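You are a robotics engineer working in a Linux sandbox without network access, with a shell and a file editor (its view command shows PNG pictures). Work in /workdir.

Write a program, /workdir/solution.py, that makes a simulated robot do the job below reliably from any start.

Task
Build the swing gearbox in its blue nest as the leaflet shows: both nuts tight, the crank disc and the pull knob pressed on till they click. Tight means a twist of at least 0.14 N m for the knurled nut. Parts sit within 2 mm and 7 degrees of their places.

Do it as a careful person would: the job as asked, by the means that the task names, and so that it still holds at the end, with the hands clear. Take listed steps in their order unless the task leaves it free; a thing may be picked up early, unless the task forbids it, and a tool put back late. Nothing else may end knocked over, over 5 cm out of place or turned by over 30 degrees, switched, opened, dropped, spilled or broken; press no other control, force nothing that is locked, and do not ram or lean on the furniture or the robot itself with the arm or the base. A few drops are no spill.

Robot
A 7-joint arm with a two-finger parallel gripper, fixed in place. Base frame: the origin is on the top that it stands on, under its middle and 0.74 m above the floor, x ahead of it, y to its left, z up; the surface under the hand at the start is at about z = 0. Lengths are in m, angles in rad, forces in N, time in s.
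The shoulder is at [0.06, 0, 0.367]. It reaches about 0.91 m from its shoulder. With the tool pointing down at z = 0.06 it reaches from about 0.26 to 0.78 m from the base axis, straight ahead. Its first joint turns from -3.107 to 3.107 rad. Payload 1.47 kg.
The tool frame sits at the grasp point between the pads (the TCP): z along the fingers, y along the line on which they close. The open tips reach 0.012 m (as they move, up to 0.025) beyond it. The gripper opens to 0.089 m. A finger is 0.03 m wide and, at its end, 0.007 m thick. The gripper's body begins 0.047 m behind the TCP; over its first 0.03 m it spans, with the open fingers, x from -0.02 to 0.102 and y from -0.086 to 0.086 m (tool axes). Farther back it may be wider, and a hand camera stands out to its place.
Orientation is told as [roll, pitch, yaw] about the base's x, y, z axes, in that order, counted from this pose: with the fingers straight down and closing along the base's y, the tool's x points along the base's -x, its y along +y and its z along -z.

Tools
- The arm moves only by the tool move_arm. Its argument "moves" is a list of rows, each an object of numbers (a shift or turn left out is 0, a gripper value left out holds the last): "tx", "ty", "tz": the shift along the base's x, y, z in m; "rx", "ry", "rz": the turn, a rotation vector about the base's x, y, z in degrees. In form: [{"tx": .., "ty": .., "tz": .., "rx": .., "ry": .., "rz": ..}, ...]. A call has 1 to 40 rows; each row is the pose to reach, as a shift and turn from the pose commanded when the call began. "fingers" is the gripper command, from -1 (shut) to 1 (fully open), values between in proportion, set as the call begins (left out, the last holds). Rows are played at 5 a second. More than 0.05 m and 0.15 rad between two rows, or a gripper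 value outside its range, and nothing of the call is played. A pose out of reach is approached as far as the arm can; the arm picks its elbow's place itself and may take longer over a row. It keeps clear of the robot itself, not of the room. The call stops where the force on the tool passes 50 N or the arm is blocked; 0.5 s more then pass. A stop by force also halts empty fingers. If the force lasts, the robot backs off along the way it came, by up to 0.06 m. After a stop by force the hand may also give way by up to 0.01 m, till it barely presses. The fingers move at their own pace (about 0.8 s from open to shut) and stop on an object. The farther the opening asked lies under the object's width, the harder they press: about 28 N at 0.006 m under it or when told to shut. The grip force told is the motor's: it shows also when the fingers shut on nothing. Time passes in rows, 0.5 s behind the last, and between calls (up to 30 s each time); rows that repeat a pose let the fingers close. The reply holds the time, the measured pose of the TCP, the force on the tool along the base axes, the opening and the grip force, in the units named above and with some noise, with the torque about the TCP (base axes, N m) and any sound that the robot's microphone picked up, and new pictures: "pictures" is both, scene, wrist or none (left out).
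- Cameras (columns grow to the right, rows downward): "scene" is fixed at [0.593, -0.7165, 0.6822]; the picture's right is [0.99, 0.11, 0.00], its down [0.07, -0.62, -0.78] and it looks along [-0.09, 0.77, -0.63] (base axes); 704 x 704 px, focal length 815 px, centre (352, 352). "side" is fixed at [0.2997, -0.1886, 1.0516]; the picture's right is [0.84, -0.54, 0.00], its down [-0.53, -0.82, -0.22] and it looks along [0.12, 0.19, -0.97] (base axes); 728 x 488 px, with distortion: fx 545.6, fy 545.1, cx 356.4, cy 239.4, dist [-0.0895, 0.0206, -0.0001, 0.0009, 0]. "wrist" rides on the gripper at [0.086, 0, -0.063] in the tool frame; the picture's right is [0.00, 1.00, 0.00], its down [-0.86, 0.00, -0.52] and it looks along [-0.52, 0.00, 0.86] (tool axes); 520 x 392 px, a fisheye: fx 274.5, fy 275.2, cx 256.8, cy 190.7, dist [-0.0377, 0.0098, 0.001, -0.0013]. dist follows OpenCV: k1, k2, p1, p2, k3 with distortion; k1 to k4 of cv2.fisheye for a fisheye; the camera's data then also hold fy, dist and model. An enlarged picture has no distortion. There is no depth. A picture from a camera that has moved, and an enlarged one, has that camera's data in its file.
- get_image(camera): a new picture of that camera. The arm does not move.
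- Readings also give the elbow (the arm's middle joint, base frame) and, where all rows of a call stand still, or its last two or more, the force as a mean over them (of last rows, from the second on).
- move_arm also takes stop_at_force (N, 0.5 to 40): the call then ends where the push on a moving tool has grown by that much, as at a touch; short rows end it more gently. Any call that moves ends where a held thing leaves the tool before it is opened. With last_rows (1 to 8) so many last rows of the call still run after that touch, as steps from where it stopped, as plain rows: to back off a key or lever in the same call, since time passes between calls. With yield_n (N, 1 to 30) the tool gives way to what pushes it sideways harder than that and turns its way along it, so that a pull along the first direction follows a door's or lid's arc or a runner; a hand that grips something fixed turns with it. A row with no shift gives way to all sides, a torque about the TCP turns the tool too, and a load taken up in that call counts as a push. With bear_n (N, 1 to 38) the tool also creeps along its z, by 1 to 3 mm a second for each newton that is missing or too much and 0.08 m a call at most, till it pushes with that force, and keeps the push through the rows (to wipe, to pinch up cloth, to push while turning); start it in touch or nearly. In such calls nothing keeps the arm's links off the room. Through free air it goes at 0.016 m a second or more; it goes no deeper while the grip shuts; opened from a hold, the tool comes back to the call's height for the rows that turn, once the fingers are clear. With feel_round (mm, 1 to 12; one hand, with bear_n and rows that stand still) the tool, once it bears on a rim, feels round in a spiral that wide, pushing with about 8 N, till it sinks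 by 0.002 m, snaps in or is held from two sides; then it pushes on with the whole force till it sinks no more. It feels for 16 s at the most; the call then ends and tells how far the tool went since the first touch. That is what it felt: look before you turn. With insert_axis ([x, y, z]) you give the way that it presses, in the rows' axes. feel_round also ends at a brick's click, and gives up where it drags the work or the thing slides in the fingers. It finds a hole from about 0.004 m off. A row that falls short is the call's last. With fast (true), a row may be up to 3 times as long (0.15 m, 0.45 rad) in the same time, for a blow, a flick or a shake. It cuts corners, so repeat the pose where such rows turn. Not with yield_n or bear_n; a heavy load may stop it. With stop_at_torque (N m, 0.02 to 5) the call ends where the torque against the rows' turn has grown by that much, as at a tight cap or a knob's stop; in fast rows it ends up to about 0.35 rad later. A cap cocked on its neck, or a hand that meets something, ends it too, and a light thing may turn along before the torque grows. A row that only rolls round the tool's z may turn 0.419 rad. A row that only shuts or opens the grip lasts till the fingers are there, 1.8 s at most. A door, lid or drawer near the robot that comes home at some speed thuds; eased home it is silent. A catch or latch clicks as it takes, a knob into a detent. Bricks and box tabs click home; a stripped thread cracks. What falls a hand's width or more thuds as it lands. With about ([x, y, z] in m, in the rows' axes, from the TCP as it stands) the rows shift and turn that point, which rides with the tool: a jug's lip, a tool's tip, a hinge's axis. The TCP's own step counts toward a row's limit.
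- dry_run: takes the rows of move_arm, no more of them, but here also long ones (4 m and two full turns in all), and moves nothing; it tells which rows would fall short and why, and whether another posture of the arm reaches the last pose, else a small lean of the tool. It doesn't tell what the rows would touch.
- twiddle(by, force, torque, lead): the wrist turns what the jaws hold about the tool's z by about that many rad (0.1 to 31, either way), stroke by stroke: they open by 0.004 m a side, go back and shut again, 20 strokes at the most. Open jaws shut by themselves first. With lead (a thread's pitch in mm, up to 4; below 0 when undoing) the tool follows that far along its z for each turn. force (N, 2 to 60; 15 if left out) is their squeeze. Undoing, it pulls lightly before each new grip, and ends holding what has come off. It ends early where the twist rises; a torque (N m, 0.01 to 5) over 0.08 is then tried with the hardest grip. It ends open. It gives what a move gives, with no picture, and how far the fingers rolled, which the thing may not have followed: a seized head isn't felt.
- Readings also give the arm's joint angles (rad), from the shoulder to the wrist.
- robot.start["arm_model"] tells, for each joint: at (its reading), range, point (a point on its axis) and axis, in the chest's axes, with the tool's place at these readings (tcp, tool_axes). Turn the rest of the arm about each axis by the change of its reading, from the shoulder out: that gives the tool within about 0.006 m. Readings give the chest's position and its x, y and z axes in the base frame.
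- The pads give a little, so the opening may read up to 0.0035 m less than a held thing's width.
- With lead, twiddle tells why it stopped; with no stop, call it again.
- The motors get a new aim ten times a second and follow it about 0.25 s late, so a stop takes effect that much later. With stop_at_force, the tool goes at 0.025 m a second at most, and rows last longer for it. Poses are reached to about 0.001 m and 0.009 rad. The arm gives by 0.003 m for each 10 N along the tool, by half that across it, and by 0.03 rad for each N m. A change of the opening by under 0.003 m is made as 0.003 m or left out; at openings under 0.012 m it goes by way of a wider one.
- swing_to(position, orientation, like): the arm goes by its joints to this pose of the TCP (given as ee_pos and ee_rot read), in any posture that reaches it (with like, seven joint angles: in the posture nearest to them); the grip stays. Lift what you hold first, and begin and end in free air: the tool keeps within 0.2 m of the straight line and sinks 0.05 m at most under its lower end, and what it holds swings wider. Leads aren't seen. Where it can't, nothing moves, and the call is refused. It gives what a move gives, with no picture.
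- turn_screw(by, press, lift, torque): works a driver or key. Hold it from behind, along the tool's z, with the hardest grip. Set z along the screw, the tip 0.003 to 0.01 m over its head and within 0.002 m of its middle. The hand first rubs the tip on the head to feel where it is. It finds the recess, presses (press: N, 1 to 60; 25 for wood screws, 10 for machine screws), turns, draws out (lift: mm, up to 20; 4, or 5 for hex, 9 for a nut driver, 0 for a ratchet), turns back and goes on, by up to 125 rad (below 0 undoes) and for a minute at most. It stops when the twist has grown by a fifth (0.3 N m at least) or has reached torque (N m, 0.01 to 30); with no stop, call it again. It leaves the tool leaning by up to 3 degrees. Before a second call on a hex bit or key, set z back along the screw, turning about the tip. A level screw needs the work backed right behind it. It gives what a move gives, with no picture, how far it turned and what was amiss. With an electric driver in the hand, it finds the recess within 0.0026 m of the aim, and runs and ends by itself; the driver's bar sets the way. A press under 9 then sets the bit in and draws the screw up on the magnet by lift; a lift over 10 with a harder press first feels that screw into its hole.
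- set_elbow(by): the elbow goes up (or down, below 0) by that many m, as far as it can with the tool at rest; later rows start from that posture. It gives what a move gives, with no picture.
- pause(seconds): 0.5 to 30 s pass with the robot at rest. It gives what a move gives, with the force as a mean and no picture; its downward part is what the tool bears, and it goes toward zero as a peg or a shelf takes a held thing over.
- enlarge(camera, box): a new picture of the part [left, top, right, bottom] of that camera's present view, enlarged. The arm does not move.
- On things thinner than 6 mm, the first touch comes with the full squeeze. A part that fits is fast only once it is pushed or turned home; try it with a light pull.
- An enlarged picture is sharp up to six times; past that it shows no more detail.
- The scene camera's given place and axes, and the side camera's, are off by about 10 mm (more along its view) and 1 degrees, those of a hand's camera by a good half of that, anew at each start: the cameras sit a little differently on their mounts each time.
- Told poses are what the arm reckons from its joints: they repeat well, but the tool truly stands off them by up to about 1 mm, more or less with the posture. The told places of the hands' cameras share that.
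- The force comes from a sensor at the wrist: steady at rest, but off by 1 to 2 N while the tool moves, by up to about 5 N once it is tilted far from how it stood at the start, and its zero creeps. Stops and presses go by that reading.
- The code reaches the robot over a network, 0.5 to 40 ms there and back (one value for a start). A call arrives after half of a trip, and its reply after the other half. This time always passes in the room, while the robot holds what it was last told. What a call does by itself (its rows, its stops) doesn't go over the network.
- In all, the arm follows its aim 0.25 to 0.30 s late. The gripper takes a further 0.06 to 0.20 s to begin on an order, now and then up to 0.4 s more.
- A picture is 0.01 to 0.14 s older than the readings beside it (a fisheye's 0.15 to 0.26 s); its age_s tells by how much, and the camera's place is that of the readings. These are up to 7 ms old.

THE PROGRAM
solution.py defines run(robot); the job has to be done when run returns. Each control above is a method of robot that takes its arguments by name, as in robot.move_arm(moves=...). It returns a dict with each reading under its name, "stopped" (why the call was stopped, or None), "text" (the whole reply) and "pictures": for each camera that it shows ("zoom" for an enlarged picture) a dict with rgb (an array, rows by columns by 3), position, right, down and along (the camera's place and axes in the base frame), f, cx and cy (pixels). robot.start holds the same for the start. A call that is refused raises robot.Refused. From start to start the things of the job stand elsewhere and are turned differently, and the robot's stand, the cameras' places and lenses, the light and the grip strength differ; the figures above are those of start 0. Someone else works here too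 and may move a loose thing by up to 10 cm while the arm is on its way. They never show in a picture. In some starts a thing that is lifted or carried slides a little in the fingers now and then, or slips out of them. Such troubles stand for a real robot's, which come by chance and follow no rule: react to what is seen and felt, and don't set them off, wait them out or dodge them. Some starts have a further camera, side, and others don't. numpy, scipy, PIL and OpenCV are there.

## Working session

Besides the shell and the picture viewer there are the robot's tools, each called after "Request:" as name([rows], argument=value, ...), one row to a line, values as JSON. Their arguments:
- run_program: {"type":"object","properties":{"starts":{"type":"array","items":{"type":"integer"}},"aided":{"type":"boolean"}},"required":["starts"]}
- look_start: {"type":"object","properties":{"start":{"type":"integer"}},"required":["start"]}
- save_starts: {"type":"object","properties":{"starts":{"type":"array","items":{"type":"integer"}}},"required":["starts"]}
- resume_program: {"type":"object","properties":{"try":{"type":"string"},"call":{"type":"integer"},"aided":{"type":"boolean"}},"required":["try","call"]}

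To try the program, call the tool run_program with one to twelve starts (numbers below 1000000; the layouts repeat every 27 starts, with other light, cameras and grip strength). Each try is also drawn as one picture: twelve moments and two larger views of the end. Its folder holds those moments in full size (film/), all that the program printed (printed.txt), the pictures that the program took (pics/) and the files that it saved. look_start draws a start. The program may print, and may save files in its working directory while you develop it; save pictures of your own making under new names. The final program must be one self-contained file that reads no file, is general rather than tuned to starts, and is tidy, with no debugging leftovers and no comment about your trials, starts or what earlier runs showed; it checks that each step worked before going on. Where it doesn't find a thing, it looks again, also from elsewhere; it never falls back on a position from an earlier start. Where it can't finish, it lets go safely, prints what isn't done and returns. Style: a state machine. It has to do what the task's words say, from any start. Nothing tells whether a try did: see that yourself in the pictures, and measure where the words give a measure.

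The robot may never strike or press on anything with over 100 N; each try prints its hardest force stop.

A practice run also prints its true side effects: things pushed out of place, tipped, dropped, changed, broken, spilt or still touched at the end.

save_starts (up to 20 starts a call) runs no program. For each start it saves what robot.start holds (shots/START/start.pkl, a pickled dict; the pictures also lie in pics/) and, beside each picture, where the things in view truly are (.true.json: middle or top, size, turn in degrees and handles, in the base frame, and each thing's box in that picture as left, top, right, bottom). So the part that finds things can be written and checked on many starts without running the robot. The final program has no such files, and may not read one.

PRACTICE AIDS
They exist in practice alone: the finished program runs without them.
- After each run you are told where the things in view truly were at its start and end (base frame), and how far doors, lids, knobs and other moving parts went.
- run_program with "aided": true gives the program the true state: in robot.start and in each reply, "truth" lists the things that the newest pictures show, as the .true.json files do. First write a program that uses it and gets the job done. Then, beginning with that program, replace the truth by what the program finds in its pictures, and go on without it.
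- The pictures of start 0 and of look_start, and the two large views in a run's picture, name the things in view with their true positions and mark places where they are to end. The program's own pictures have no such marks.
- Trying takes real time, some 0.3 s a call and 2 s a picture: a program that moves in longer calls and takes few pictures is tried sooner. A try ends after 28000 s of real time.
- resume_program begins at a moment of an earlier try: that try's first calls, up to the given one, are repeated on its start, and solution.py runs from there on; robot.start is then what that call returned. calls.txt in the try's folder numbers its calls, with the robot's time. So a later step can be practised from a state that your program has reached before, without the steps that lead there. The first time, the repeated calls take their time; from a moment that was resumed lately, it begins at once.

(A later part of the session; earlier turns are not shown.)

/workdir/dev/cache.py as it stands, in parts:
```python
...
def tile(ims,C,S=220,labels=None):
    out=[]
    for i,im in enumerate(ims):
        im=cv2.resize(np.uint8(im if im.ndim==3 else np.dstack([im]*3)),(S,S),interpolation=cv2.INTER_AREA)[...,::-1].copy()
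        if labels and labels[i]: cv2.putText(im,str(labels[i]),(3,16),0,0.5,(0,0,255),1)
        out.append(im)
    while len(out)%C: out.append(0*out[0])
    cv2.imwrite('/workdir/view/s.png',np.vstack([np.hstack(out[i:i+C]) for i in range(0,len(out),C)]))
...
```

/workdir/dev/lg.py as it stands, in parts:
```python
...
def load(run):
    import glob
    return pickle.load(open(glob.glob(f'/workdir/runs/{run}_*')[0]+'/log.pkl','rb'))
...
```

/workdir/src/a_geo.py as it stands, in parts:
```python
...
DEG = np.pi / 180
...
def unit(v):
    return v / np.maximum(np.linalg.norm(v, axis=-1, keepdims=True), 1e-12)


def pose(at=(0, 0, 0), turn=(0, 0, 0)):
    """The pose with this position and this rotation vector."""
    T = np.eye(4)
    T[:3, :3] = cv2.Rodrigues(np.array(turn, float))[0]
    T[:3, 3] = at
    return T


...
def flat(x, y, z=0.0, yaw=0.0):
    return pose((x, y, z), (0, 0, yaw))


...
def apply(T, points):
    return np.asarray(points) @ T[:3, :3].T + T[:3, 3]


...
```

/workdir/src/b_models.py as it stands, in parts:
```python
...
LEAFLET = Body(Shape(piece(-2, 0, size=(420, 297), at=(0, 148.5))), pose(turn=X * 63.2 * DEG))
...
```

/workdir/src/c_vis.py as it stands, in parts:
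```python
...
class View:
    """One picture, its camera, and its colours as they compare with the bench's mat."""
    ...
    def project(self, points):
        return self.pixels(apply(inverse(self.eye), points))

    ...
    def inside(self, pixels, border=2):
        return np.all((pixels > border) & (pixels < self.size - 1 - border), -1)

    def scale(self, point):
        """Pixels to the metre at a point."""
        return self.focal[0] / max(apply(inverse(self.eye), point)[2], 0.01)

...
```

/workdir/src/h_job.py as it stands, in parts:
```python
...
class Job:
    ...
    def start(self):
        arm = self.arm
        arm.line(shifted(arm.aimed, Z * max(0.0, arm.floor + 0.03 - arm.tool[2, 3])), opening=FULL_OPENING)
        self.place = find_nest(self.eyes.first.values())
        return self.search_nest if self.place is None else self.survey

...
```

```bash
cd /workdir && cat src/c_vis.py src/e_eyes.py
```

```text
# ---------------------------------------------------------------- pictures

@dataclass
class Patch:
    """A patch of colour: its place (x along its length), size, pixels, and how much mat lies round it."""
    pose: np.ndarray
    length: float
    width: float
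    area: np.ndarray
    on_mat: float


class View:
    """One picture, its camera, and its colours as they compare with the bench's mat."""

    def __init__(self, picture, mat=None):
        self.rgb = picture['rgb']
        self.size = np.array(self.rgb.shape[1::-1])
        self.told = self.eye = frame(picture['right'], picture['down'], picture['along'], picture['position'])
        self.focal = np.array([picture['f'], picture.get('fy', picture['f'])])
        self.centre = np.array([picture['cx'], picture['cy']])
        self.fisheye, self.dist = picture.get('model') == 'fisheye', picture.get('dist', (0, 0))
        self.hand = []
        self.smooth = cv2.GaussianBlur(self.rgb.astype(np.float32), (0, 0), 0.9)
        red, green, blue = np.moveaxis(np.log(self.smooth + 6), -1, 0)
        tint = np.dstack([red - green, blue - green, green])
        greenish = (red - green < -0.3) & (blue < green) & (green > 3.4)
        self.mat = np.median(tint[greenish], 0) if greenish.mean() > 0.02 or mat is None else mat
        self.tint = tint - self.mat

    def bend(self, r):
        """The distance from the picture's centre, over the focal length, for a ray of slope r."""
        r = np.arctan(r) if self.fisheye else r
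        return r * (1 + self.dist[0] * r ** 2 + self.dist[1] * r ** 4)

    def pixels(self, points):
        """The pixels of points given in the camera's frame."""
        slope = points[..., :2] / np.maximum(points[..., 2:], 1e-4)
        r = np.linalg.norm(slope, axis=-1, keepdims=True) + 1e-12
        return self.centre + self.focal * slope * self.bend(r) / r

    def project(self, points):
        return self.pixels(apply(inverse(self.eye), points))

    def ground(self, pixels, height=0.0):
        """Where the rays of these pixels meet a level plane."""
        bent = (np.asarray(pixels, float) - self.centre) / self.focal
        radius = np.linalg.norm(bent, axis=-1, keepdims=True) + 1e-12
        slopes = np.tan(np.linspace(0, 1.4 if self.fisheye else 1.1, 400))
        slope = bent / radius * np.interp(radius, self.bend(slopes), slopes)
        rays = np.concatenate([slope, np.ones_like(radius)], -1) @ self.eye[:3, :3].T
        return self.eye[:3, 3] + rays * (height - self.eye[2, 3]) / np.minimum(rays[..., 2:], -1e-3)

    def inside(self, pixels, border=2):
        return np.all((pixels > border) & (pixels < self.size - 1 - border), -1)

    def scale(self, point):
        """Pixels to the metre at a point."""
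        return self.focal[0] / max(apply(inverse(self.eye), point)[2], 0.01)

    def hidden(self, points, bodies):
        hidden = np.zeros(len(points), bool)
        for body in bodies + self.hand:
            T = inverse(body.pose)
            slack = 0.8 * MM if any(body is hand for hand in self.hand) else -0.2 * MM
            hidden |= body.shape.hides(apply(T, points), apply(T, self.eye[:3, 3]), slack)
        return hidden

    def mask(self, colour):
        """The pixels of a named colour."""
        red, blue, light = np.moveaxis(self.tint, -1, 0)
        neutral = (red > 0.27) & (red < 0.85) & (blue > -0.12) & (blue < 0.42)
        if colour == 'mat':
            return (red < np.where(light < -0.7, 0.16, 0.27)) & (np.abs(blue - 0.3 * red) < 0.17)
        if colour == 'blue':
            return (blue > 0.45) & (red < 0.45)
        if colour == 'red':
            return (red > 0.95) & (blue > -0.3)
        if colour == 'yellow':
            return blue < -0.35
        if colour == 'black':
            return (neutral & (light < -0.2)) | ((np.abs(red - 0.2) < 0.1) & (light < -0.7))
        if colour == 'cream':
            return (red > 0.2) & (red < 0.75) & (blue > -0.2) & (blue < 0.11)
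        if colour == 'white':
            return neutral & (light > -0.2)
        return neutral

    def silhouette(self, mask):
        """The view with no other edges than those of a mask."""
        view = copy.copy(self)
        view.smooth = cv2.GaussianBlur(np.dstack([np.float32(mask) * 100] * 3), (0, 0), 1.5)
        return view

    def outline(self, body):
        """The pixels that a body covers."""
        mask = np.zeros(self.rgb.shape[:2], np.uint8)
        T, border = inverse(self.eye) @ body.pose, np.float32([(0, 0), (1, 0), (1, 1), (0, 1)] * self.size)
        for hull in body.shape.hulls:
            points = apply(T, hull)
            points = points[points[:, 2] > 0.01]
            if len(points) > 2:
                area, shown = cv2.intersectConvexConvex(cv2.convexHull(np.float32(self.pixels(points))), border)
                if area > 0:
                    cv2.fillConvexPoly(mask, np.int32(shown * 8), 1, shift=3)
        return mask > 0

    def clear(self, bodies=()):
        """The pixels that neither the hand nor any of these bodies covers."""
        covered = np.zeros(self.rgb.shape[:2], np.uint8)
        for body in [*self.hand, *bodies]:
            covered |= self.outline(body)
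        return cv2.dilate(covered, np.ones((7, 7))) == 0

    def sample(self, image, points):
        """An image's values at the pixels of some points; 0 outside the picture."""
        pixels = self.project(points)
        column, row = np.moveaxis(np.clip(np.rint(pixels), 0, self.size - 1).astype(int), -1, 0)
        return image[row, column] * self.inside(pixels, 0)

    def patches(self, mask, height, closing=1):
        """The connected patches of a mask, as they would lie on a level plane."""
        mask = cv2.morphologyEx(np.uint8(mask), cv2.MORPH_CLOSE, np.ones((2 * closing + 1,) * 2))
        mat = self.mask('mat')
        found = []
        for contour in cv2.findContours(mask, cv2.RETR_EXTERNAL, cv2.CHAIN_APPROX_NONE)[0]:
            if len(contour) < 8:
                continue
            border = np.float32(self.ground(contour[:, 0], height)[:, :2] / MM)
            (x, y), sides, angle = cv2.minAreaRect(border)
            area = cv2.drawContours(np.zeros_like(mask), [contour], 0, 1, -1)
            ring = cv2.dilate(area, np.ones((11, 11))) > cv2.dilate(area, np.ones((5, 5)))
            found.append(Patch(flat(x * MM, y * MM, height, (angle + 90 * (sides[1] > sides[0])) * DEG),
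                               max(sides) * MM, min(sides) * MM, area > 0, mat[ring].mean() if ring.any() else 0.0))
        return found

    def contrasts(self, pixels, normals, width, run):
        """Colour steps along each normal, averaged over a run of edge: their strengths and offsets."""
        offsets = np.arange(-width - 2, width + 3)
        across = pixels[:, None] + offsets[:, None] * normals[:, None]
        tangents = normals[:, None, ::-1] * [1, -1]
        profile = np.mean([cv2.remap(self.smooth, np.float32(across + s * run * tangents), None, cv2.INTER_LINEAR,
                                     borderMode=cv2.BORDER_REPLICATE) for s in np.linspace(-1, 1, 7)], 0)
        change = profile[:, 2:] - profile[:, :-2]
        step = np.sqrt((change ** 2).mean(2) + 4 * change.var(2))
        before, here, after = step[:, :-2], step[:, 1:-1], step[:, 2:]
        contrast = here / (profile[:, 2:-2].mean(2) + 40)
        strength = ((here >= before) & (here > after)) * contrast ** 2 / (contrast ** 2 + 0.05 ** 2)
        shift = np.clip((after - before) / (2 * (2 * here - before - after) + 1e-6), -0.5, 0.5)
        return strength, offsets[2:-2] + shift


class Edges:
    """The visible edges of a body in a view, and how they move with the unknowns of a fit."""

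    def __init__(self, view, body, blockers, places):
        eye = inverse(places[0])[:3, 3]
        points, tangents = body.shape.edges(eye)
        pixels = view.pixels(apply(places[0], points))
        keep = view.inside(pixels) & (apply(places[0], points)[:, 2] > 0.01)
        keep[keep] = ~view.hidden(apply(body.pose, points[keep]),
                                  [body] + [b for b in blockers if b.shape is not body.shape])
        points, tangents, self.pixels = points[keep], tangents[keep], pixels[keep]
        self.normals = unit(view.pixels(apply(places[0], points + 1e-4 * tangents)) - self.pixels)[:, ::-1] * [1, -1]
        self.motion = np.stack([((view.pixels(apply(T, points)) - self.pixels) * self.normals).sum(1)
                                for T in places[1:]], 1)
        self.view, self.scale = view, view.scale(body.middle)
        self.noise = np.full(len(points), np.hypot(0.6, 0.12 * MM * self.scale))

    def measure(self, width):
        return self.view.contrasts(self.pixels, self.normals, width, max(1.5, 0.9 * MM * self.scale))


def fit(scene, spread, blockers=()):
    """Finds the unknowns x for which the edges of scene(x) lie on edges in the pictures.

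    scene(x) lists (view, camera pose, body); spread is how far from 0 each unknown may well be.
    Gives x and the share of the edges that were found.
    """
    spread = np.asarray(spread, float)
    random, u, support = np.random.default_rng(0), np.zeros(len(spread)), 0.0
    for reach in (1.0, 0.2, 0.0):
        trials = [scene((u + d) * spread) for d in np.vstack([0 * u, 0.02 * np.eye(len(u))])]
        groups = [Edges(sights[0][0], sights[0][2], list(blockers), [inverse(eye) @ b.pose for _, eye, b in sights])
                  for sights in zip(*trials)]
        groups = [g for g in groups if len(g.pixels) > 5]
        if not groups:
            return u * spread, 0.0
        J = np.vstack([g.motion for g in groups]) / 0.02
        noise = np.concatenate([g.noise for g in groups])
        weight = np.concatenate([np.full(len(g.noise), min(1, 60 / len(g.noise))) for g in groups])
        sway = reach * np.linalg.norm(J, axis=1)
        width = int(np.clip(2.5 * np.percentile(sway, 90) + 3 * noise.max(), 4, 90))
        strength, offset = map(np.vstack, zip(*[g.measure(width) for g in groups]))
        blur = np.maximum(noise, 0.12 * sway)
        starts = [0 * u]
        if reach:
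            sigma = float(np.median(blur))
            table = np.minimum(cv2.GaussianBlur(np.float32(strength), (2 * int(3 * sigma) + 1, 1), sigma) * 2.5 * sigma, 1)
            tries = reach * random.normal(size=(2000, len(u))) * random.uniform(0.3, 1.3, (2000, 1))
            some = slice(None, None, 1 + len(J) // 500)
            column = np.clip(np.rint(tries @ J[some].T).astype(int) + width, 0, 2 * width)
            merit = table[some][np.arange(column.shape[1]), column] @ weight[some]
            starts += list(tries[np.argsort(-merit)[:4]])
        results = []
        for d in starts:
            for sigma in np.linspace(1.5 * blur, noise, 8):
                error = offset - (J @ d)[:, None]
                likely = strength ** 2 * np.exp(-0.5 * (error / sigma[:, None]) ** 2)
                total = likely.sum(1) + 1e-9
                w = weight * total / (total + 0.15) / sigma ** 2
                pull = J.T @ (w * (likely * error).sum(1) / total) - (u + d)
                d = d + np.linalg.solve(J.T @ (w[:, None] * J) + np.eye(len(u)), pull)
            found = (strength * np.exp(-0.5 * ((offset - (J @ d)[:, None]) / (1.5 * noise[:, None])) ** 2)).max(1)
            results.append((found @ weight - 0.25 * (u + d) @ (u + d), found @ weight / weight.sum(), d))
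        _, support, d = max(results, key=lambda result: result[0])
        u = u + d
    return u * spread, support


def fit_body(body, views, shift, turn=(0, 0, 0), blockers=(), axes=np.eye(3)):
    """Fits a body's pose, free to shift along and to turn about the given axes by about so much.

    The pose is as the last view has it; the cameras of the others may be a little off against that.
    """
    def moved(x):
        return Body(body.shape, shifted(turned(body.pose, axes @ x[3:6], body.middle), axes @ x[:3]))

    def scene(x):
        trial, drifts = moved(x), np.r_[x[6:], 0, 0, 0].reshape(-1, 3)
        return [(view, shifted(view.eye, drift), trial) for view, drift in zip(views, drifts)]

    x, support = fit(scene, np.r_[shift, turn, [0.4 * MM] * 3 * (len(views) - 1)], blockers)
    return moved(x), support


def by_mark(kind, body, views):
    """The body, turned about its axis so that its mark is where the views show it."""
    if not kind.mark:
        return body
    poses = body.pose @ kind.symmetry
    redness = [sum(view.sample(view.tint[..., 0], kind.marks(T)).mean() for view in views) for T in poses]
    return Body(body.shape, poses[np.argmax(kind.mark[0] * np.array(redness))])


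def find_nest(views):
    """The pose of the blue patch most like the nest, but for half a turn; or None."""
    found = []
    for view in views:
        for patch in view.patches(view.mask('blue'), 10 * MM):
            misfit = abs(np.log(patch.length / 0.175 + 1e-9)) + abs(np.log(patch.width / 0.09 + 1e-9))
            if misfit < 0.8 and patch.on_mat > 0.3 and np.linalg.norm((patch.pose[:3, 3] - SHOULDER)[:2]) < 0.85:
                found.append((misfit - 0.3 * patch.on_mat, shifted(patch.pose, -10 * MM * Z)))
    return min(found, key=lambda item: item[0])[1] if found else None


def find_leaflet(views, nest):
    """The leaflet's pose, from the line where its paper meets the mat behind the nest; or None."""
    xs = np.linspace(-205, 205, 28)
    paper = [(x, 6, 6) for x in xs] + [(x, 6, 6) for x in (-205, -198, 198, 205) for _ in range(3)]
    mat = [(x, -8, 0) for x in xs] + [(x, 2, 0) for x in (-222, -215, 215, 222) for _ in range(3)]
    points, sign = np.array(paper + mat) * MM, np.repeat([1, -1], len(paper))
    images = [cv2.blur(np.float32(1 - 2 * view.mask('mat')) * view.clear(ROBOT), (3, 3)) for view in views]
    random, best, spread = np.random.default_rng(0), np.array([0, 0.17, 0]), np.array([0.2, 0.1, 0.22])
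    for count in (5000, 1200, 500):
        x, y, yaw = (best + spread * random.uniform(-1, 1, (count, 3))).T[..., None]
        at = apply(nest, np.stack([x + np.cos(yaw) * points[:, 0] - np.sin(yaw) * points[:, 1],
                                   y + np.sin(yaw) * points[:, 0] + np.cos(yaw) * points[:, 1],
                                   0 * x + points[:, 2]], -1))
        seen = np.clip(sum(view.sample(image, at) for view, image in zip(views, images)), -1, 1)
        merit = (seen * sign).mean(1)
        best, spread = np.c_[x, y, yaw][merit.argmax()], spread * [0.35, 0.15, 0.2]
    if merit.max() < 0.6:
        return None
    board = Body(LEAFLET.shape, nest @ flat(best[0], best[1], 0, best[2]) @ LEAFLET.pose)
    board, _ = fit_body(board, views, (4 * MM, 2 * MM, 0.1 * MM), (0, 0, 0.7 * DEG), ROBOT, nest[:3, :3])
    return board.pose @ inverse(LEAFLET.pose)


# ---------------------------------------------------------------- the cameras

class Eyes:
    """Takes pictures, and brings the hand's camera to where it sees a point."""

    def __init__(self, robot, arm):
        self.robot, self.arm = robot, arm
        self.first = {name: View(picture) for name, picture in robot.start['pictures'].items()}
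        self.lens = self.first['wrist']
        self.mount = inverse(arm.tool) @ self.lens.told     # the hand's camera in the tool's frame, as told
        self.trim = pose()                                  # and how it really sits against that
        self.on_hand(self.lens)
        self.trim_by_fingers([self.lens])

    def on_hand(self, view):
        view.eye = view.told @ self.trim
        view.tool, view.opening = view.told @ inverse(self.mount), self.arm.opening
        view.hand = [Body(hand_shape(view.opening), view.tool)]
        return view

    def picture(self, camera='wrist'):
        if camera != 'wrist':
            return View(self.robot.get_image(camera=camera)['pictures'][camera], self.first[camera].mat)
        self.arm.rest()
        return self.on_hand(View(self.robot.get_image(camera=camera)['pictures'][camera], self.lens.mat))

    def close_up(self, point, radius):
        """An enlarged picture, by the hand's camera, of a ball round a point."""
        self.arm.rest()
        seen = apply(inverse(self.arm.tool @ self.mount @ self.trim), point)
        half = np.clip(self.lens.focal[0] * np.arctan(radius / np.linalg.norm(seen)), 44, self.lens.size[1] / 2 - 2)
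        middle = np.clip(self.lens.pixels(seen), half, self.lens.size - half)
        reply = self.robot.enlarge(camera='wrist', box=np.r_[middle - half, middle + half].tolist())
        return self.on_hand(View(reply['pictures']['zoom'], self.lens.mat))

    def try_to_see(self, point, distance, angles, facing=None):
        """Brings the camera to that distance from a point, which it sees at one of these angles to the tool.

        The camera looks along facing as nearly as it can. Tells whether there was a way.
        """
        tools, eyes, costs = [], [], []
        for yaw, angle, lean in itertools.product(np.arange(0, 360, 20), angles, (-30, -15, 0, 15, 30, 45)):
            tool = pose(turn=np.cross(outward(point), Z) * lean * DEG) @ flat(0, 0, 0, yaw * DEG) @ DOWN
            sight = tool[:3, :3] @ [-np.sin(angle * DEG), 0, np.cos(angle * DEG)]
            eyes.append(point - distance * sight)
            tools.append(shifted(tool, eyes[-1] - apply(tool, self.mount[:3, 3])))
            costs.append(0.03 * abs(lean) + 10 * max(0, 0.75 + sight[2])
                         + (0 if facing is None else 8 * (1 + unit(tool[:3, 0] * [1, 1, 0]) @ facing)))
        lines = np.linspace(eyes, np.tile(point, (len(eyes), 1)), 40)[:-5]
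        for body in self.arm.furniture + ROBOT:
            costs = np.where(body.distance(lines).min(0) < 12 * MM, np.inf, costs)
        return self.arm.reach_best(tools, costs)

    def go_and_see(self, *where):
        if not self.try_to_see(*where):
            raise Trouble('there is no way to a good view')

    def retrim(self, trim, views):
        self.trim = trim
        for view in views:
            view.eye = view.told @ trim

    def trim_by_fingers(self, views):
        """Finds roughly how the camera sits, from where it sees the fingers."""
        sights = [(copy.copy(view), Body(fingers_shape(view.opening), view.tool)) for view in views]
        for view, _ in sights:
            view.hand = []
        x, _ = fit(lambda x: [(view, view.told @ pose(x[:3], x[3:]), fingers) for view, fingers in sights],
                   np.r_[5 * MM, 5 * MM, 10 * MM, [0.5 * DEG] * 3])
        self.retrim(pose(x[:3], x[3:]), views)

    def trim_by_nest(self, views, nests):
        """Refines how the camera sits so that the nest, as each view has it, is in one place; gives that place."""
        tips = apply(inverse(self.mount), fingers_shape(FULL_OPENING).points[::25])
        corners, level = NEST.points[::40], flat(*nests[-1][:2, 3], 0, yaw_of(nests[-1]))
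        spread = np.r_[[3 * MM] * 3, [0.6 * DEG] * 3, 0.01, 0.01, MM, 0.05, [0.5 * MM] * 3 * len(views)]

        def moved(x):
            return self.trim @ pose(x[:3], x[3:6]), level @ flat(*x[6:10])

        def misfit(u):
            trim, nest = moved(u * spread)
            errors = [self.lens.pixels(apply(inverse(trim), tips)) - self.lens.pixels(apply(inverse(self.trim), tips))]
            for view, seen, drift in zip(views, nests, (u * spread)[10:].reshape(-1, 3)):
                eye = shifted(view.told @ trim, drift)
                errors.append(view.pixels(apply(inverse(eye) @ nest, corners)) - view.project(apply(seen, corners)))
            return np.r_[u, np.vstack(errors).ravel()]

        trim, nest = moved(least_squares(misfit, 0 * spread).x * spread)
        self.retrim(trim, views)
        return nest
```

```bash
cd /workdir && ls shots | tr '\n' ' ' | cut -c1-600; echo; ls shots/2706 shots/2706/pics; python3 -c "
import json
d=json.load(open('shots/2706/pics/000_scene.true.json'))
for t in (d if isinstance(d,list) else d.get('things',d)):
    if 'leaflet' in str(t): print(t)
"; cat dev/cache.py | head -80
```

```text
0 1 10 11 12 13 14 15 16 17 18 19 2 20 21 22 23 24 25 26 27 2706 2708 2710 2711 2733 2735 2737 2738 2760 2762 2764 2765 2787 2789 2791 2792 28 2814 2816 2819 2843 29 3 30 31 32 33 34 35 36 37 38 39 4 5 6 7 8 9 

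shots/2706:
pics
start.pkl

shots/2706/pics:
000_scene.json
000_scene.png
000_scene.true.json
000_side.json
000_side.png
000_side.true.json
000_wrist.json
000_wrist.png
000_wrist.true.json
{'name': 'gearbox leaflet', 'centre': [0.476, 0.211, 0.133], 'size': [0.42, 0.193, 0.265], 'yaw': -46.0, 'tilt': 0, 'foot_top_z': [0.0, 0.265], 'box': [472, 133, 704, 450]}
from dev.off import *
import os
KN={'steel worm':WORM_KIND,'crank gear':CRANK_KIND,'idler gear':IDLER_KIND,'worm gear':WHITE_KIND,'gearbox cover':COVER_KIND,'knurled nut':NUT_KIND,'pull knob':KNOB_KIND,'crank disc':DISC_KIND}
def setup(p):
    """job with bench, and views; calibration is cached"""
    f=p+'cal.pkl'
    if not os.path.exists(f):
        j,V=calibrated(p); pickle.dump((j.eyes.trim,j.nest.pose,j.plate.pose,j.arm.furniture[1].pose),open(f,'wb'))
    trim,nest,plate,leaf=pickle.load(open(f,'rb'))
    L=loadp(p); j=Job(Replay(L)); j.eyes.retrim(trim,[j.eyes.lens]); V=views(L,j.eyes)
    j.arm.furniture=[Body(LEAFLET.shape,leaf@LEAFLET.pose),Body(LEAFLET_BACK,leaf),Body(WALLS,nest)]; j.arm.work,j.arm.floor=[Body(WORKSPACE,nest)],Arm.CLUTTER
    j.bench=Bench(nest,plate,j.arm.furniture); j.overview=[V[0],V[2]]; j.L=L
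    return j,V
def setup2(p,allviews=True):
    trim,nest,plate,leaf=pickle.load(open(p+'cal.pkl','rb'))
    L=loadp(p); j=Job(Replay(L)); j.eyes.retrim(trim,[j.eyes.lens])
    j.arm.furniture=[Body(LEAFLET.shape,leaf@LEAFLET.pose),Body(LEAFLET_BACK,leaf),Body(WALLS,nest)]; j.arm.work,j.arm.floor=[Body(WORKSPACE,nest)],Arm.CLUTTER
    j.bench=Bench(nest,plate,j.arm.furniture); j.L=L; j.planner=Planner(j.arm,j.bench)
    def V(i):
        j.arm.read(next(r for n,k,r in L[i::-1] if 'ee_pos' in r)); n,k,r=L[i]
        v=j.eyes.on_hand(View(next(iter(r['pictures'].values())),j.eyes.lens.mat)); v.truth=r.get('truth'); return v
    j.overview=[V(i) for i in [i for i,(n,k,r) in enumerate(L) if n=='get_image'][:2]]
    for v in j.overview: j.bench.note(v)
    return j,V
def R(s): return sorted(glob.glob(f'/workdir/runs/{s}/'))[-1]
import re
def events(p):
    """(state, step index, last picture call, line) for each line of a run's debug log"""
    call=None; state=None; done=-1
    for line in open(p+'debug.txt'):
        m=re.match(r'  #(\d+) (enlarge|get_image)',line)
        if m: call=int(m[1])
        if line.startswith('STATE'): state=line.split()[1]
        if line.startswith('STEP'): done+=1
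        if line.startswith('EXTRA'): state='extra'
        yield state,done,call,line.strip()
def build_to(b,n): b.built=[b.built[0]]+[Body(s.kind.shape,s.seat) for s in STEPS[:n]]
def tile(ims,C,S=220,labels=None):
    out=[]
    for i,im in enumerate(ims):
        im=cv2.resize(np.uint8(im if im.ndim==3 else np.dstack([im]*3)),(S,S),interpolation=cv2.INTER_AREA)[...,::-1].copy()
        if labels and labels[i]: cv2.putText(im,str(labels[i]),(3,16),0,0.5,(0,0,255),1)
        out.append(im)
    while len(out)%C: out.append(0*out[0])
    cv2.imwrite('/workdir/view/s.png',np.vstack([np.hstack(out[i:i+C]) for i in range(0,len(out),C)]))
def good_runs(*pre): return [p for q in pre for p in sorted(glob.glob(f'/workdir/runs/{q}*/')) if os.path.exists(p+'cal.pkl') and os.path.exists(p+'log.pkl')]
def route(a,s,e): return next(filter(a.passable,a.routes(s,e)),None)
```

```bash
cd /workdir && cat > dev/t_leaf.py <<'E'
from dev.cache import *
import json
ims=[];labs=[]
for s in range(27):
    st=pickle.load(open(f'shots/{s}/start.pkl','rb'))
    best=None
    for cam,pic in st['pictures'].items():
        d=json.load(open(f'shots/{s}/pics/000_{cam}.true.json'))
        T=[t for t in (d if isinstance(d,list) else d.get('things',d)) if t['name']=='gearbox leaflet']
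        if not T: continue
        t=T[0]; v=View(pic)
        P=flat(t['centre'][0],t['centre'][1],0,t['yaw']*DEG)@pose((0,-0.0965,0))@LEAFLET.pose
        xs,ys=np.meshgrid(np.linspace(-.23,.23,300),np.linspace(.32,-.02,220))
        px=v.project(apply(P,np.dstack([xs,ys,0*xs])))
        n=P[:3,2]@unit(v.eye[:3,3]-P[:3,3])
        q=v.inside(px).mean()**3*n*v.scale(P[:3,3])
        if best is None or q>best[0]: best=(q,cv2.remap(v.rgb,np.float32(px),None,cv2.INTER_LINEAR))
    if best and best[0]>150: ims.append(best[1]);labs.append(s)
print(labs)
tile(ims[:20],5,280,labs)
E
./py -m dev.t_leaf
```

```text
[3, 4, 5, 6, 7, 8, 9, 10, 12, 14, 15, 17, 21, 22, 23, 24, 25, 26]
```

View /workdir/view/s.png

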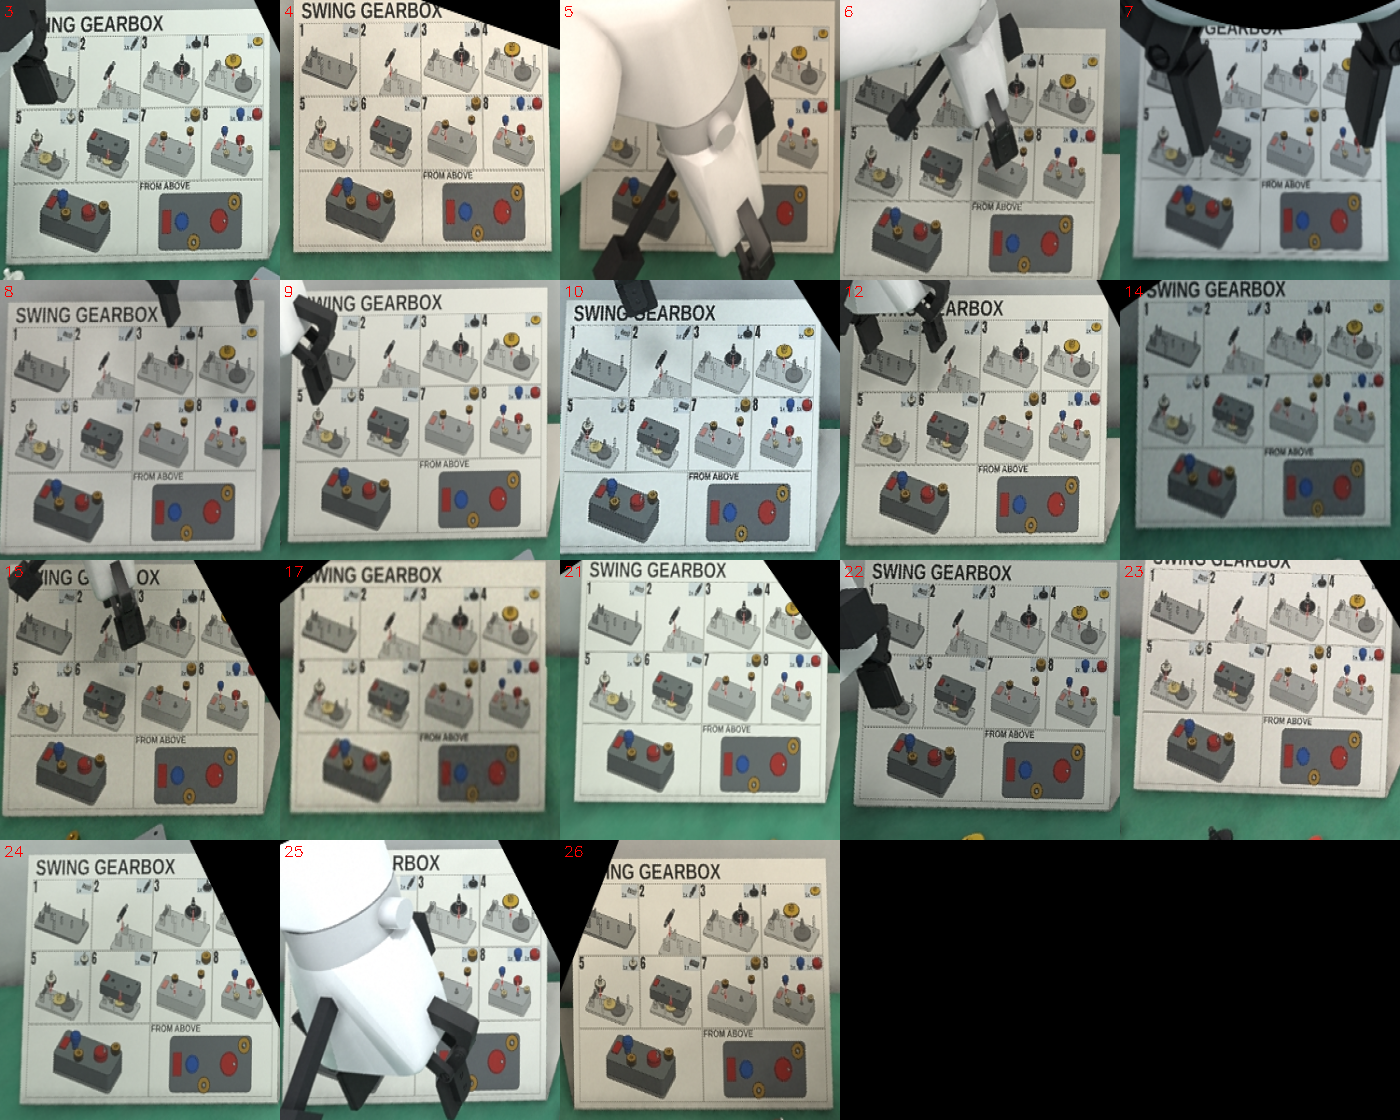

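```bash
cd /workdir && cat src/f_bench.py src/g_plan.py
```

```text
# ---------------------------------------------------------------- the bench

def hull_of(mask):
    """The convex hull of a mask's larger patches."""
    points = cv2.findNonZero(cv2.erode(np.uint8(mask), np.ones((5, 5))))
    hull = np.zeros(mask.shape, np.uint8)
    return (hull if points is None else cv2.fillConvexPoly(hull, cv2.convexHull(points), 1)) > 0


def grown(mask, pixels):
    """A mask, grown (or shrunk, below 0) by so many pixels."""
    if pixels < 0:
        return ~grown(~mask, -pixels)
    return cv2.distanceTransform(np.uint8(~mask), cv2.DIST_L2, 3) <= pixels


def weighed(image, stencil):
    return cv2.filter2D(image, -1, stencil, borderType=cv2.BORDER_REPLICATE)


def likeness_of(kind, body, view, image):
    """How well a part's outline is filled with what resembles it in the image, and set off from what is round it."""
    outline, pixels = view.outline(body), MM * view.scale(body.middle)
    inside, band = grown(outline, -0.5 * pixels), grown(outline, 3.5 * pixels) & ~grown(outline, pixels)
    unlabelled = kind is COVER_KIND and view.sample(view.clear() & ~view.mask('red'), kind.marks(body.pose)).all()
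    return image[inside].mean() - image[band].mean() if inside.any() and band.any() and not unlabelled else 0.0


def tumbled(guesses, views, images):
    """A part near the best of the guesses, any way up, so that its outline covers what resembles it in the images."""
    gains = [(image - 0.4) / view.scale(guesses[0].middle) ** 2 for view, image in zip(views, images)]
    random = np.random.default_rng(0)

    def merit(trial):
        return sum(gain[view.outline(trial)].sum() for view, gain in zip(views, gains))

    def jolted(trial, shift, turn):
        T = turned(trial.pose, random.normal(0, turn, 3), trial.points.mean(0))
        return Body(trial.shape, shifted(T, random.normal(0, shift, 3)))

    def improved(best, shift, turn):
        most = merit(best)
        for share in np.geomspace(1, 0.1, 150):
            trial = jolted(best, share * shift, share * turn)
            best, most = max((best, most), (trial, merit(trial)), key=lambda item: item[1])
        return best

    body = improved(max(guesses, key=merit), 8 * MM, 0)
    starts = [body] * 3 + sorted((jolted(body, 0, 1.5) for _ in range(200)), key=merit)[-8:]
    return sorted((improved(start, 4 * MM, 15 * DEG) for start in starts), key=merit)[-5:]


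class Bench:
    """The nest and the racks, what has been built so far, and a map of the loose things round them."""

    CELL = 2 * MM
    CORNER = np.array([-0.6, -0.5])
    LIKENESS = np.float32([0, 0, 0.45, 1])      # of the four layers to the part that is sought

    def __init__(self, nest, plate, furniture):
        self.nest, self.racks, self.furniture = Body(NEST, nest), Body(RACKS, nest), furniture
        self.plate = plate
        self.built = [Body(PLATE, pose())]      # in the plate's frame
        xs, ys = np.meshgrid(*[np.arange(low, -low, self.CELL) for low in self.CORNER])
        self.grid = apply(nest, np.dstack([xs, ys, 0 * xs]))
        self.taken = np.ones(xs.shape, bool)    # cells that have not been seen to be free
        self.gaps = np.zeros(xs.shape)

    def assembly(self, plate=None):
        return [Body(body.shape, (self.plate if plate is None else plate) @ body.pose) for body in self.built]

    def fixtures(self):
        return [self.nest, self.racks, *self.assembly()]

    def surface(self, points):
        """The height of what a part would rest on under these points; thin pins do not count."""
        heights = np.arange(0.5, 40) * MM
        columns = (np.asarray(points) * [1, 1, 0])[..., None, None, :] + np.outer(heights, Z)
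        columns = columns + np.array([X, -X, Y, -Y])[:, None] * 2.6 * MM
        solid = np.any([body.distance(columns) < 0 for body in self.fixtures()], 0)
        return np.where(solid, heights + 0.5 * MM, 0).max(-1).min(-1)

    def settled(self, body):
        """The body as it would come to rest from there, tipping over any edge under it."""
        points = body.points[::3]
        arms = points - body.middle
        best = linprog([1, 0, 0], -np.c_[np.ones(len(arms)), arms[:, 1], -arms[:, 0]],
                       points[:, 2] - self.surface(points), bounds=[(None, None), (-0.45, 0.45), (-0.45, 0.45)]).x
        return Body(body.shape, shifted(turned(body.pose, np.r_[best[1:], 0], body.middle), best[0] * Z))

    def sunk(self, body):
        """How deep a body reaches into what is under it; below 0 if it floats."""
        points = body.points[::3]
        return np.max(self.surface(points) - points[:, 2])

    def rested(self, body, view):
        """The body, moved along the line of sight till it just touches what is under it."""
        sight, lack = body.middle - view.eye[:3, 3], self.sunk(body)
        return Body(body.shape, shifted(body.pose, sight / sight[2] * lack)) if abs(lack) < 8 * MM else body

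    def layers(self, view, kind):
        """For each pixel: 0 hidden, 1 background, 2 some loose thing, 3 a loose thing of this kind's colour."""
        alike, gearbox = view.mask(kind.colour), ~view.clear(self.assembly())
        background = view.mask('mat') | (view.mask('blue') & ~view.clear([self.nest]))
        background |= view.mask('cream') & ~view.clear([self.racks])
        twins = [LABEL] * (kind.colour == 'red') + [body for body in self.built if body.shape is kind.shape]
        twins = [Body(body.shape, self.plate @ body.pose) for body in twins]
        free = view.clear(ROBOT + self.furniture[:2] + twins) & hull_of(background)
        if kind is COVER_KIND:
            alike &= ~gearbox
        else:
            if kind.colour in ('grey', 'white'):
                alike = np.where(gearbox, view.mask('grey') & self.unlike_plate(view, kind), alike)
            background = np.where(grown(gearbox, -4), ~alike, background | (gearbox & ~alike))
        return np.uint8(free) * (1 + ~background + (~background & alike))

    def unlike_plate(self, view, kind):
        """Where a colourless part stands out from the grey plate: steel is rougher to look at, white is warmer."""
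        plate, *parts = self.assembly()
        bare, pixels = view.outline(plate) & view.clear(parts) & view.mask('grey'), MM * view.scale(plate.middle)
        red, blue, light = np.moveaxis(view.tint, -1, 0)
        if not bare.any():
            return bare
        if kind.shiny:
            rough = np.abs(light - cv2.GaussianBlur(light, (0, 0), 0.7 * pixels)) > 0.035
            return grown(grown(rough, 1.5 * pixels), -3 * pixels)
        warmth = cv2.GaussianBlur(red - blue, (0, 0), 0.6 * pixels)
        return warmth > np.median(warmth[bare]) + 0.055

    def note(self, view, part=None):
        """Brings the map up to date with a view; the part that is about to be taken is left out."""
        layers = self.layers(view, COVER_KIND)
        known = ~view.clear(self.fixtures())
        if part is not None:
            known |= grown(view.outline(part), 3 * MM * view.scale(part.middle))
        layers[known & view.clear()] = 1
        seen = view.sample(layers, self.grid + 3 * MM * Z)
        loose = cv2.morphologyEx(np.uint8(seen > 1), cv2.MORPH_OPEN, np.ones((3, 3)))
        self.taken = np.where(seen > 0, loose > 0, self.taken)
        self.gaps = (cv2.distanceTransform(np.uint8(~self.taken), cv2.DIST_L2, 5) - 0.5) * self.CELL

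    def distance(self, points):
        """The distance from points to the loose things on the map."""
        cells = np.rint((apply(inverse(self.nest.pose), points)[..., :2] - self.CORNER) / self.CELL).astype(int)
        column, row = np.moveaxis(np.clip(cells, 0, np.array(self.gaps.shape[::-1]) - 1), -1, 0)
        return np.maximum(self.gaps[row, column], points[..., 2] - Arm.CLUTTER + 3 * MM)

    def stencils(self, outline):
        """For each turn of an outline on the grid: the turn, its inside and a band round it."""
        half = int(np.linalg.norm(outline) * MM / 2 / self.CELL) + 6
        u, v = np.meshgrid(*[np.arange(-half, half + 1) * self.CELL / MM] * 2)
        for yaw in np.arange(0, np.pi, 10 * DEG if len(outline) > 1 else np.pi):
            a, b = u * np.cos(yaw) + v * np.sin(yaw), v * np.cos(yaw) - u * np.sin(yaw)
            out = np.hypot(a, b) - outline[0] / 2
            if len(outline) > 1:
                out = np.maximum(np.abs(a) - outline[0] / 2, np.abs(b) - outline[1] / 2)
            yield yaw, *[np.float32(mask / mask.sum()) for mask in (out < -0.5, (out > 2.5) & (out < 9))]

    def leads(self, kind, views, least=0.45):
        """The places where these views show something like a part of this kind, best first."""
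        layers = np.array([view.sample(self.layers(view, kind), self.grid + kind.face * MM * Z) for view in views])
        count = (layers > 0).sum(0)
        like = np.float32(self.LIKENESS[layers].sum(0) / np.maximum(count, 1))
        inner, outer = np.where(count, like, np.float32(0.2)), np.where(count, like, np.float32(0.3))
        yaws, scores = zip(*[(yaw, weighed(inner, inside) - weighed(outer, band))
                             for yaw, inside, band in self.stencils(kind.outline)])
        score, turn, found = np.max(scores, 0), np.argmax(scores, 0), []
        while len(found) < 4 and score.max() > least:
            cell = np.unravel_index(score.argmax(), score.shape)
            point = self.grid[cell]
            found.append(flat(*point[:2], self.surface(point), yaw_of(self.nest.pose) + yaws[turn[cell]]))
            score[np.linalg.norm(self.grid - point, axis=2) < 0.8 * kind.outline[0] * MM] = 0
        return found

    def resemblance(self, view, kind):
        """How much each pixel looks like a part of this kind, from 0 to 1."""
        layers = self.layers(view, kind)
        return np.where(layers, self.LIKENESS[layers], 0.5)

    def identify(self, kind, place, views, disturbed):
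        """The part, in the pose that best explains what the views show at a place; or None.

        Unless it has been disturbed, or fits badly, it is taken to be the right way up.
        """
        def tried(body, shift, rise, tilt, handicap):
            yaw = 5 * DEG if kind.mark or angle_between(body.pose[:3, 2], Z) > 20 * DEG else 0
            body, support = fit_body(by_mark(kind, body, views), pictures, np.array([shift, shift, rise]) * MM,
                                     (tilt * DEG, tilt * DEG, yaw), self.fixtures())
            likeness = min(likeness_of(kind, body, view, image) for view, image in zip(views, images))
            handicap += 0.025 * len(views) * np.clip(self.sunk(body) / MM - 1.2, 0, 6)
            return support + likeness - handicap, support, likeness, body

        def in_sight(spot, tilt):
            """The part at rest as on that spot, but moved level into the first view's line of sight of the place."""
            body = kind.lying(spot, tilt)
            bulk, seen = body.points.mean(0), views[0].project(np.r_[place[:2, 3], kind.face * MM])
            return Body(body.shape, shifted(body.pose, views[0].ground(seen, bulk[2]) - bulk))

        images = [self.resemblance(view, kind) for view in views]
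        pictures = [view.silhouette(image == 1) if kind.shiny else view for view, image in zip(views, images)]
        trials = [tried(kind.lying(place), 2.5, 0.7, 0.2, 0)]
        settled = self.settled(trials[0][-1])
        if kind.tilt(settled.pose) > 2 * DEG or gap_between(settled.pose, trials[0][-1].pose) > 2.5 * MM:
            trials.append(tried(settled, 1.5, 1.5, 3, 0))
        if disturbed or max(trial[0] for trial in trials) < 1.2:
            trials += [tried(in_sight(place @ spin, tilt), 3, 1, 2, 0.02 if disturbed else 0.1)
                       for tilt in kind.falls for spin in SPINS[::36 if tilt == 180 else 2]]
        loose = [trial[-1] for trial in sorted(trials, key=lambda trial: -trial[0])[:3]]
        if disturbed and len(views) > 2:
            loose += tumbled([in_sight(flat(0, 0, z * MM, yaw_of(place)), 0) for z in range(0, 50, 5)], views, images)
        trials += [tried(body, 2.5, 3, 7, 0.26 / len(views)) for body in loose]
        _, support, likeness, body = max(trials, key=lambda trial: trial[0])
        debug('identify', kind.name, [np.round(t[1:3], 2).tolist() for t in trials[:3]], len(trials), round(support, 2), round(likeness, 2), body.middle, round(kind.tilt(body.pose) / DEG))
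        if support + likeness < 0.9 + 0.15 * kind.shiny or support + 3 * likeness < 1.8:
            return None
        return by_mark(kind, body if len(views) > 1 else self.rested(body, views[0]), views)

    def sight(self, view, blockers=()):
        """The poses of the plate and the nest as this view has them; notes how the plate now lies in the nest."""
        def moved(x):
            return shifted(turned(pose(), x[3:6], self.nest.middle), x[:3]), self.plate @ flat(x[6], x[7], 0, x[8])

        def scene(x):
            drift, plate = moved(x)
            return [(view, view.eye, Body(b.shape, drift @ b.pose)) for b in (self.nest, *self.assembly(plate))]

        spread = np.r_[[MM] * 3, [0.15 * DEG] * 3, 0.7 * MM, 0.7 * MM, 0.5 * DEG]
        x, support = fit(scene, spread, [*blockers, self.nest, *self.assembly()])
        debug('sight', round(support, 2), np.round(x / np.r_[[MM] * 3, [DEG] * 3, MM, MM, DEG], 2))
        if support < 0.25:
            raise Trouble('the nest was not seen well')
        drift, self.plate = moved(x)
        return drift @ self.plate, drift @ self.nest.pose


# ---------------------------------------------------------------- choosing poses

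@dataclass
class Way:
    """A pose for the hand, the pose in free air that it is reached from, and the arm's posture there."""
    cost: float
    index: int
    goal: np.ndarray
    before: np.ndarray
    q: np.ndarray


class Planner:
    """Chooses how to take a part and how to put it down, by clearance, reach and uprightness."""

    SLACK = 9 * MM                              # by how much the fingers are wider than a part they pass
    LEAN = 47 * DEG                             # the most that the hand leans
    REGRIP = 9.0                                # the demerit of putting a part down to take it anew
    STROKE = 2.3                                # how far the wrist rolls in one stroke on a nut

    def __init__(self, arm, bench):
        self.arm, self.bench = arm, bench

    def beside(self, tools, opening):
        """The room to spare by the furniture, and by the robot's body, which the arm keeps some way off."""
        return np.minimum(room(tools, opening, self.arm.furniture) - 2 * MM, room(tools, opening, ROBOT) - 4 * MM)

    def ways(self, goals, openings, bodies, lean=LEAN, load=None, upward=False):
        """The ways to these poses from free air, along the fingers or straight down, best first."""
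        arm, goals = self.arm, np.asarray(goals)
        leans = np.arccos(np.clip(-goals[:, 2, 2], -1, 1))
        index = np.flatnonzero(leans < lean)
        for opening in openings:
            index = index[room(goals[index], opening, [], 0.0) > 0.7 * MM]
        if not len(index):
            return []
        backs = np.tile(Z, (len(index), 1)) if upward else -goals[index, :3, 2]
        befores = arm.cleared(goals[index], backs, max(openings), load)
        gap = np.min([room(goals[index], opening, bodies) for opening in openings]
                     + [room(goals[index] + share * (befores - goals[index]), max(openings), bodies)
                        for share in (0.2, 0.45)], 0)
        beside = np.min([self.beside(T, max(openings)) for T in (goals[index], befores)], 0)
        costs = sum(weight * np.maximum(1 - least / wanted, 0) ** 2
                    for weight, least, wanted in [(4, gap, 5 * MM), (3, beside, 20 * MM), (8, beside, 6 * MM)])
        free = (gap > 0.3 * MM) & (beside > 0)
        if not free.any():
            return []
        index, befores, costs = index[free], befores[free], costs[free] + 0.05 * leans[index[free]] / DEG
        which, q, strain = arm.chain.postures(goals[index])
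        if not len(which):
            return []
        above, more = arm.chain.solve(befores[which], q)
        costs = costs[which] + np.maximum(strain, more)
        costs[np.minimum(arm.arm_room(q), arm.arm_room(above)) < 0.01] = np.inf
        return [Way(costs[i], index[which[i]], goals[index[which[i]]], befores[which[i]], above[i])
                for i in np.argsort(costs) if np.isfinite(costs[i])]

    def seatings(self, step, tool, width):
        """The ways to seat a part that the tool holds so, by its symmetric turns; at a pinch, a little aslant."""
        bench, kind, screwed = self.bench, step.kind, step.fastening == 'screw'
        if screwed and np.linalg.norm(tool[:2, 3] - tool[:2, 2] * (tool[2, 3] - 8 * MM) / tool[2, 2]) > 2 * MM:
            return []
        seat = shifted(bench.plate @ step.seat, step.landing * MM * Z)
        for slant in (0, 1.5, -1.5):
            goals = turned(seat, np.cross(outward(seat[:3, 3]), Z) * slant * DEG) @ kind.symmetry @ tool
            ways = self.ways(goals, (width, width + 7 * MM), [bench.nest, *bench.assembly()], step.lean * DEG,
                             Body(kind.shape, inverse(tool)), upward=True)
            ways = [way for way in ways if not screwed or self.can_roll(way, width + 8 * MM)]
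            for way in ways:
                way.cost += 2 * abs(slant) + 0.8 * screwed * angle_between(way.goal[:3, 2], -Z) / DEG
            if ways:
                return ways
        return []

    def can_roll(self, way, opening):
        """Whether the hand has room there for a stroke on a nut."""
        rolls = np.array([flat(0, 0, 0, a) for a in np.linspace(0, self.STROKE, 10)])
        return (way.q[6] < self.arm.chain.high[6] - self.STROKE - 0.2
                and self.beside(way.goal @ rolls, opening).min() > 4 * MM)

    def pickings(self, step, part, tried):
        """Grips and ways to take a part, best first.

        Those from which it can be seated directly are preferred, and those unlike the grips tried in vain.
        """
        kind, found = step.kind, []

        def regrip(grip):
            """The demerit of a grip that is too steep to seat the part with."""
            lean = np.arccos(np.clip(-(step.seat @ kind.symmetry @ grip.tool)[:, 2, 2].min(), -1, 1)) / DEG
            return (lean > step.lean) * (self.REGRIP + 0.1 * np.clip(lean - self.LEAN / DEG, 0, 30))

        def least(grip):
            return grip.cost + regrip(grip) + sum(2 + 2 * (other.pitch == grip.pitch) + (other is grip)
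                                                  for other in tried if other.width == grip.width)

        for grip in sorted(kind.grips, key=least):
            if found and least(grip) > 0.8 * min(way.cost for _, way in found):
                break
            ways = self.ways(part.pose @ kind.symmetry @ grip.tool, (grip.width, grip.width + self.SLACK),
                             [*self.bench.fixtures(), self.bench])
            seatings = self.seatings(step, grip.tool, grip.width) if ways else []
            for way in ways:
                onward = [seating.cost + kind.misturn(seating.index, way.index) + 0.3 * effort(way.q, seating.q)
                          for seating in seatings]
                way.cost += least(grip) + min(onward + [self.REGRIP * (not regrip(grip))])
                found.append((grip, way))
        return sorted(found, key=lambda item: item[1].cost + 0.3 * effort(self.arm.q, item[1].q))

    def pressings(self, cap, height, opening, spins):
        """The ways to set the fingertips on the top of a cap; if the hand must lean, it leans across their edge."""
        top = apply(cap.pose, height * Z)
        goals = [turned(flat(*top, yaw_of(cap.pose)) @ spin, np.cross(outward(top), Z) * lean * DEG)
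                 @ DOWN @ pose(-fingertip(opening) * Z) for lean in (0, 4, 8, 12) for spin in spins]
        ways = self.ways(goals, (opening,), self.bench.assembly(), upward=True)
        for way in ways:
            way.cost += 20 * abs(way.goal[2, 0])
        return ways

    def set_downs(self, kind, load, width):
        """The ways to put the held part down on a free spot, as nearly upright as the hand can lean."""
        bench, tool = self.bench, self.arm.tool
        upright = min((pose(turn=Y * lean * DEG) @ DOWN for lean in sorted(range(-45, 46), key=abs)),
                      key=lambda T: round(kind.tilt(T @ load.pose) / (1.5 * DEG)))
        height = max(-apply(upright, load.points)[:, 2].min(), MM - room([upright], width, [], 0.0)[0])
        upright = shifted(upright, np.r_[-apply(upright, load.middle)[:2], height])
        spots = bench.grid[::10, ::10].reshape(-1, 3)
        gaps = np.min([body.distance(spots + 3 * MM * Z) for body in [bench, *bench.fixtures()]], 0)
        gaps = np.min([gaps, *[body.distance(spots + 0.07 * Z) - 0.06 for body in bench.furniture + ROBOT]], 0)
        costs = (np.linalg.norm(spots - tool[:3, 3], axis=1) + 5 * np.maximum(kind.shape.radius + 0.05 - gaps, 0)
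                 + 3 * np.maximum(np.abs(np.linalg.norm((spots - SHOULDER)[:, :2], axis=1) - 0.45) - 0.12, 0))
        goals = [pose(spot * [1, 1, 0]) @ spin @ upright for spot in spots[np.argsort(costs)[:8:2]] for spin in SPINS[::2]]
        return self.ways(goals, (width, width + self.SLACK), [*bench.fixtures(), bench], load=load, upward=True)
```

```bash
cd /workdir && tail -42 runs/024_start293/calls.txt | tr '\n' ';' ; ls runs/024_start293/pics | tail -14 | tr '\n' ' '; cat > dev/t_last.py <<'E'
from dev.cache import *
import sys
ims=[];labs=[]
n=int(sys.argv[1])
for s in sys.argv[2:]:
    p=R('*'+s)
    fs=sorted(glob.glob(p+'pics/*.png'),key=lambda f:int(os.path.basename(f).split('_')[0]))[-n:]
    for f in fs: ims.append(cv2.imread(f)[...,::-1]); labs.append(s[-3:]+' '+os.path.basename(f)[:3])
tile(ims,n,200,labs)
E
./py -m dev.t_last 6 024_start293 024_start294 024_start281 024_start283 024_start285
```

```text
262 578.1 s move_arm;263 579.1 s pause;264 579.1 s enlarge;265 581.2 s swing_to;266 582.2 s pause;267 582.2 s enlarge;268 583.9 s move_arm;269 586.9 s swing_to;270 587.9 s pause;271 587.9 s enlarge;272 588.9 s move_arm;273 591.3 s move_arm;274 592.4 s move_arm;275 594.8 s move_arm;276 596.4 s swing_to;277 598.0 s swing_to;278 599.0 s pause;279 599.0 s enlarge;280 599.1 s enlarge;281 600.1 s move_arm;282 601.5 s move_arm;283 603.1 s move_arm;284 604.5 s move_arm;285 605.5 s pause;286 605.5 s enlarge;287 622.9 s move_arm;288 624.7 s move_arm;289 625.9 s move_arm;290 626.6 s move_arm;291 627.6 s pause;292 627.6 s enlarge;293 629.2 s move_arm;294 631.6 s swing_to;295 634.1 s move_arm;296 636.7 s move_arm;297 639.2 s move_arm;298 640.1 s move_arm;299 641.1 s pause;300 641.1 s enlarge;301 642.2 s move_arm;302 643.2 s move_arm;303 644.7 s move_arm;307_zoom.json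 307_zoom.png 311_zoom.json 311_zoom.png 319_zoom.json 319_zoom.png 320_zoom.json 320_zoom.png 326_zoom.json 326_zoom.png 333_zoom.json 333_zoom.png 341_zoom.json 341_zoom.png 
```

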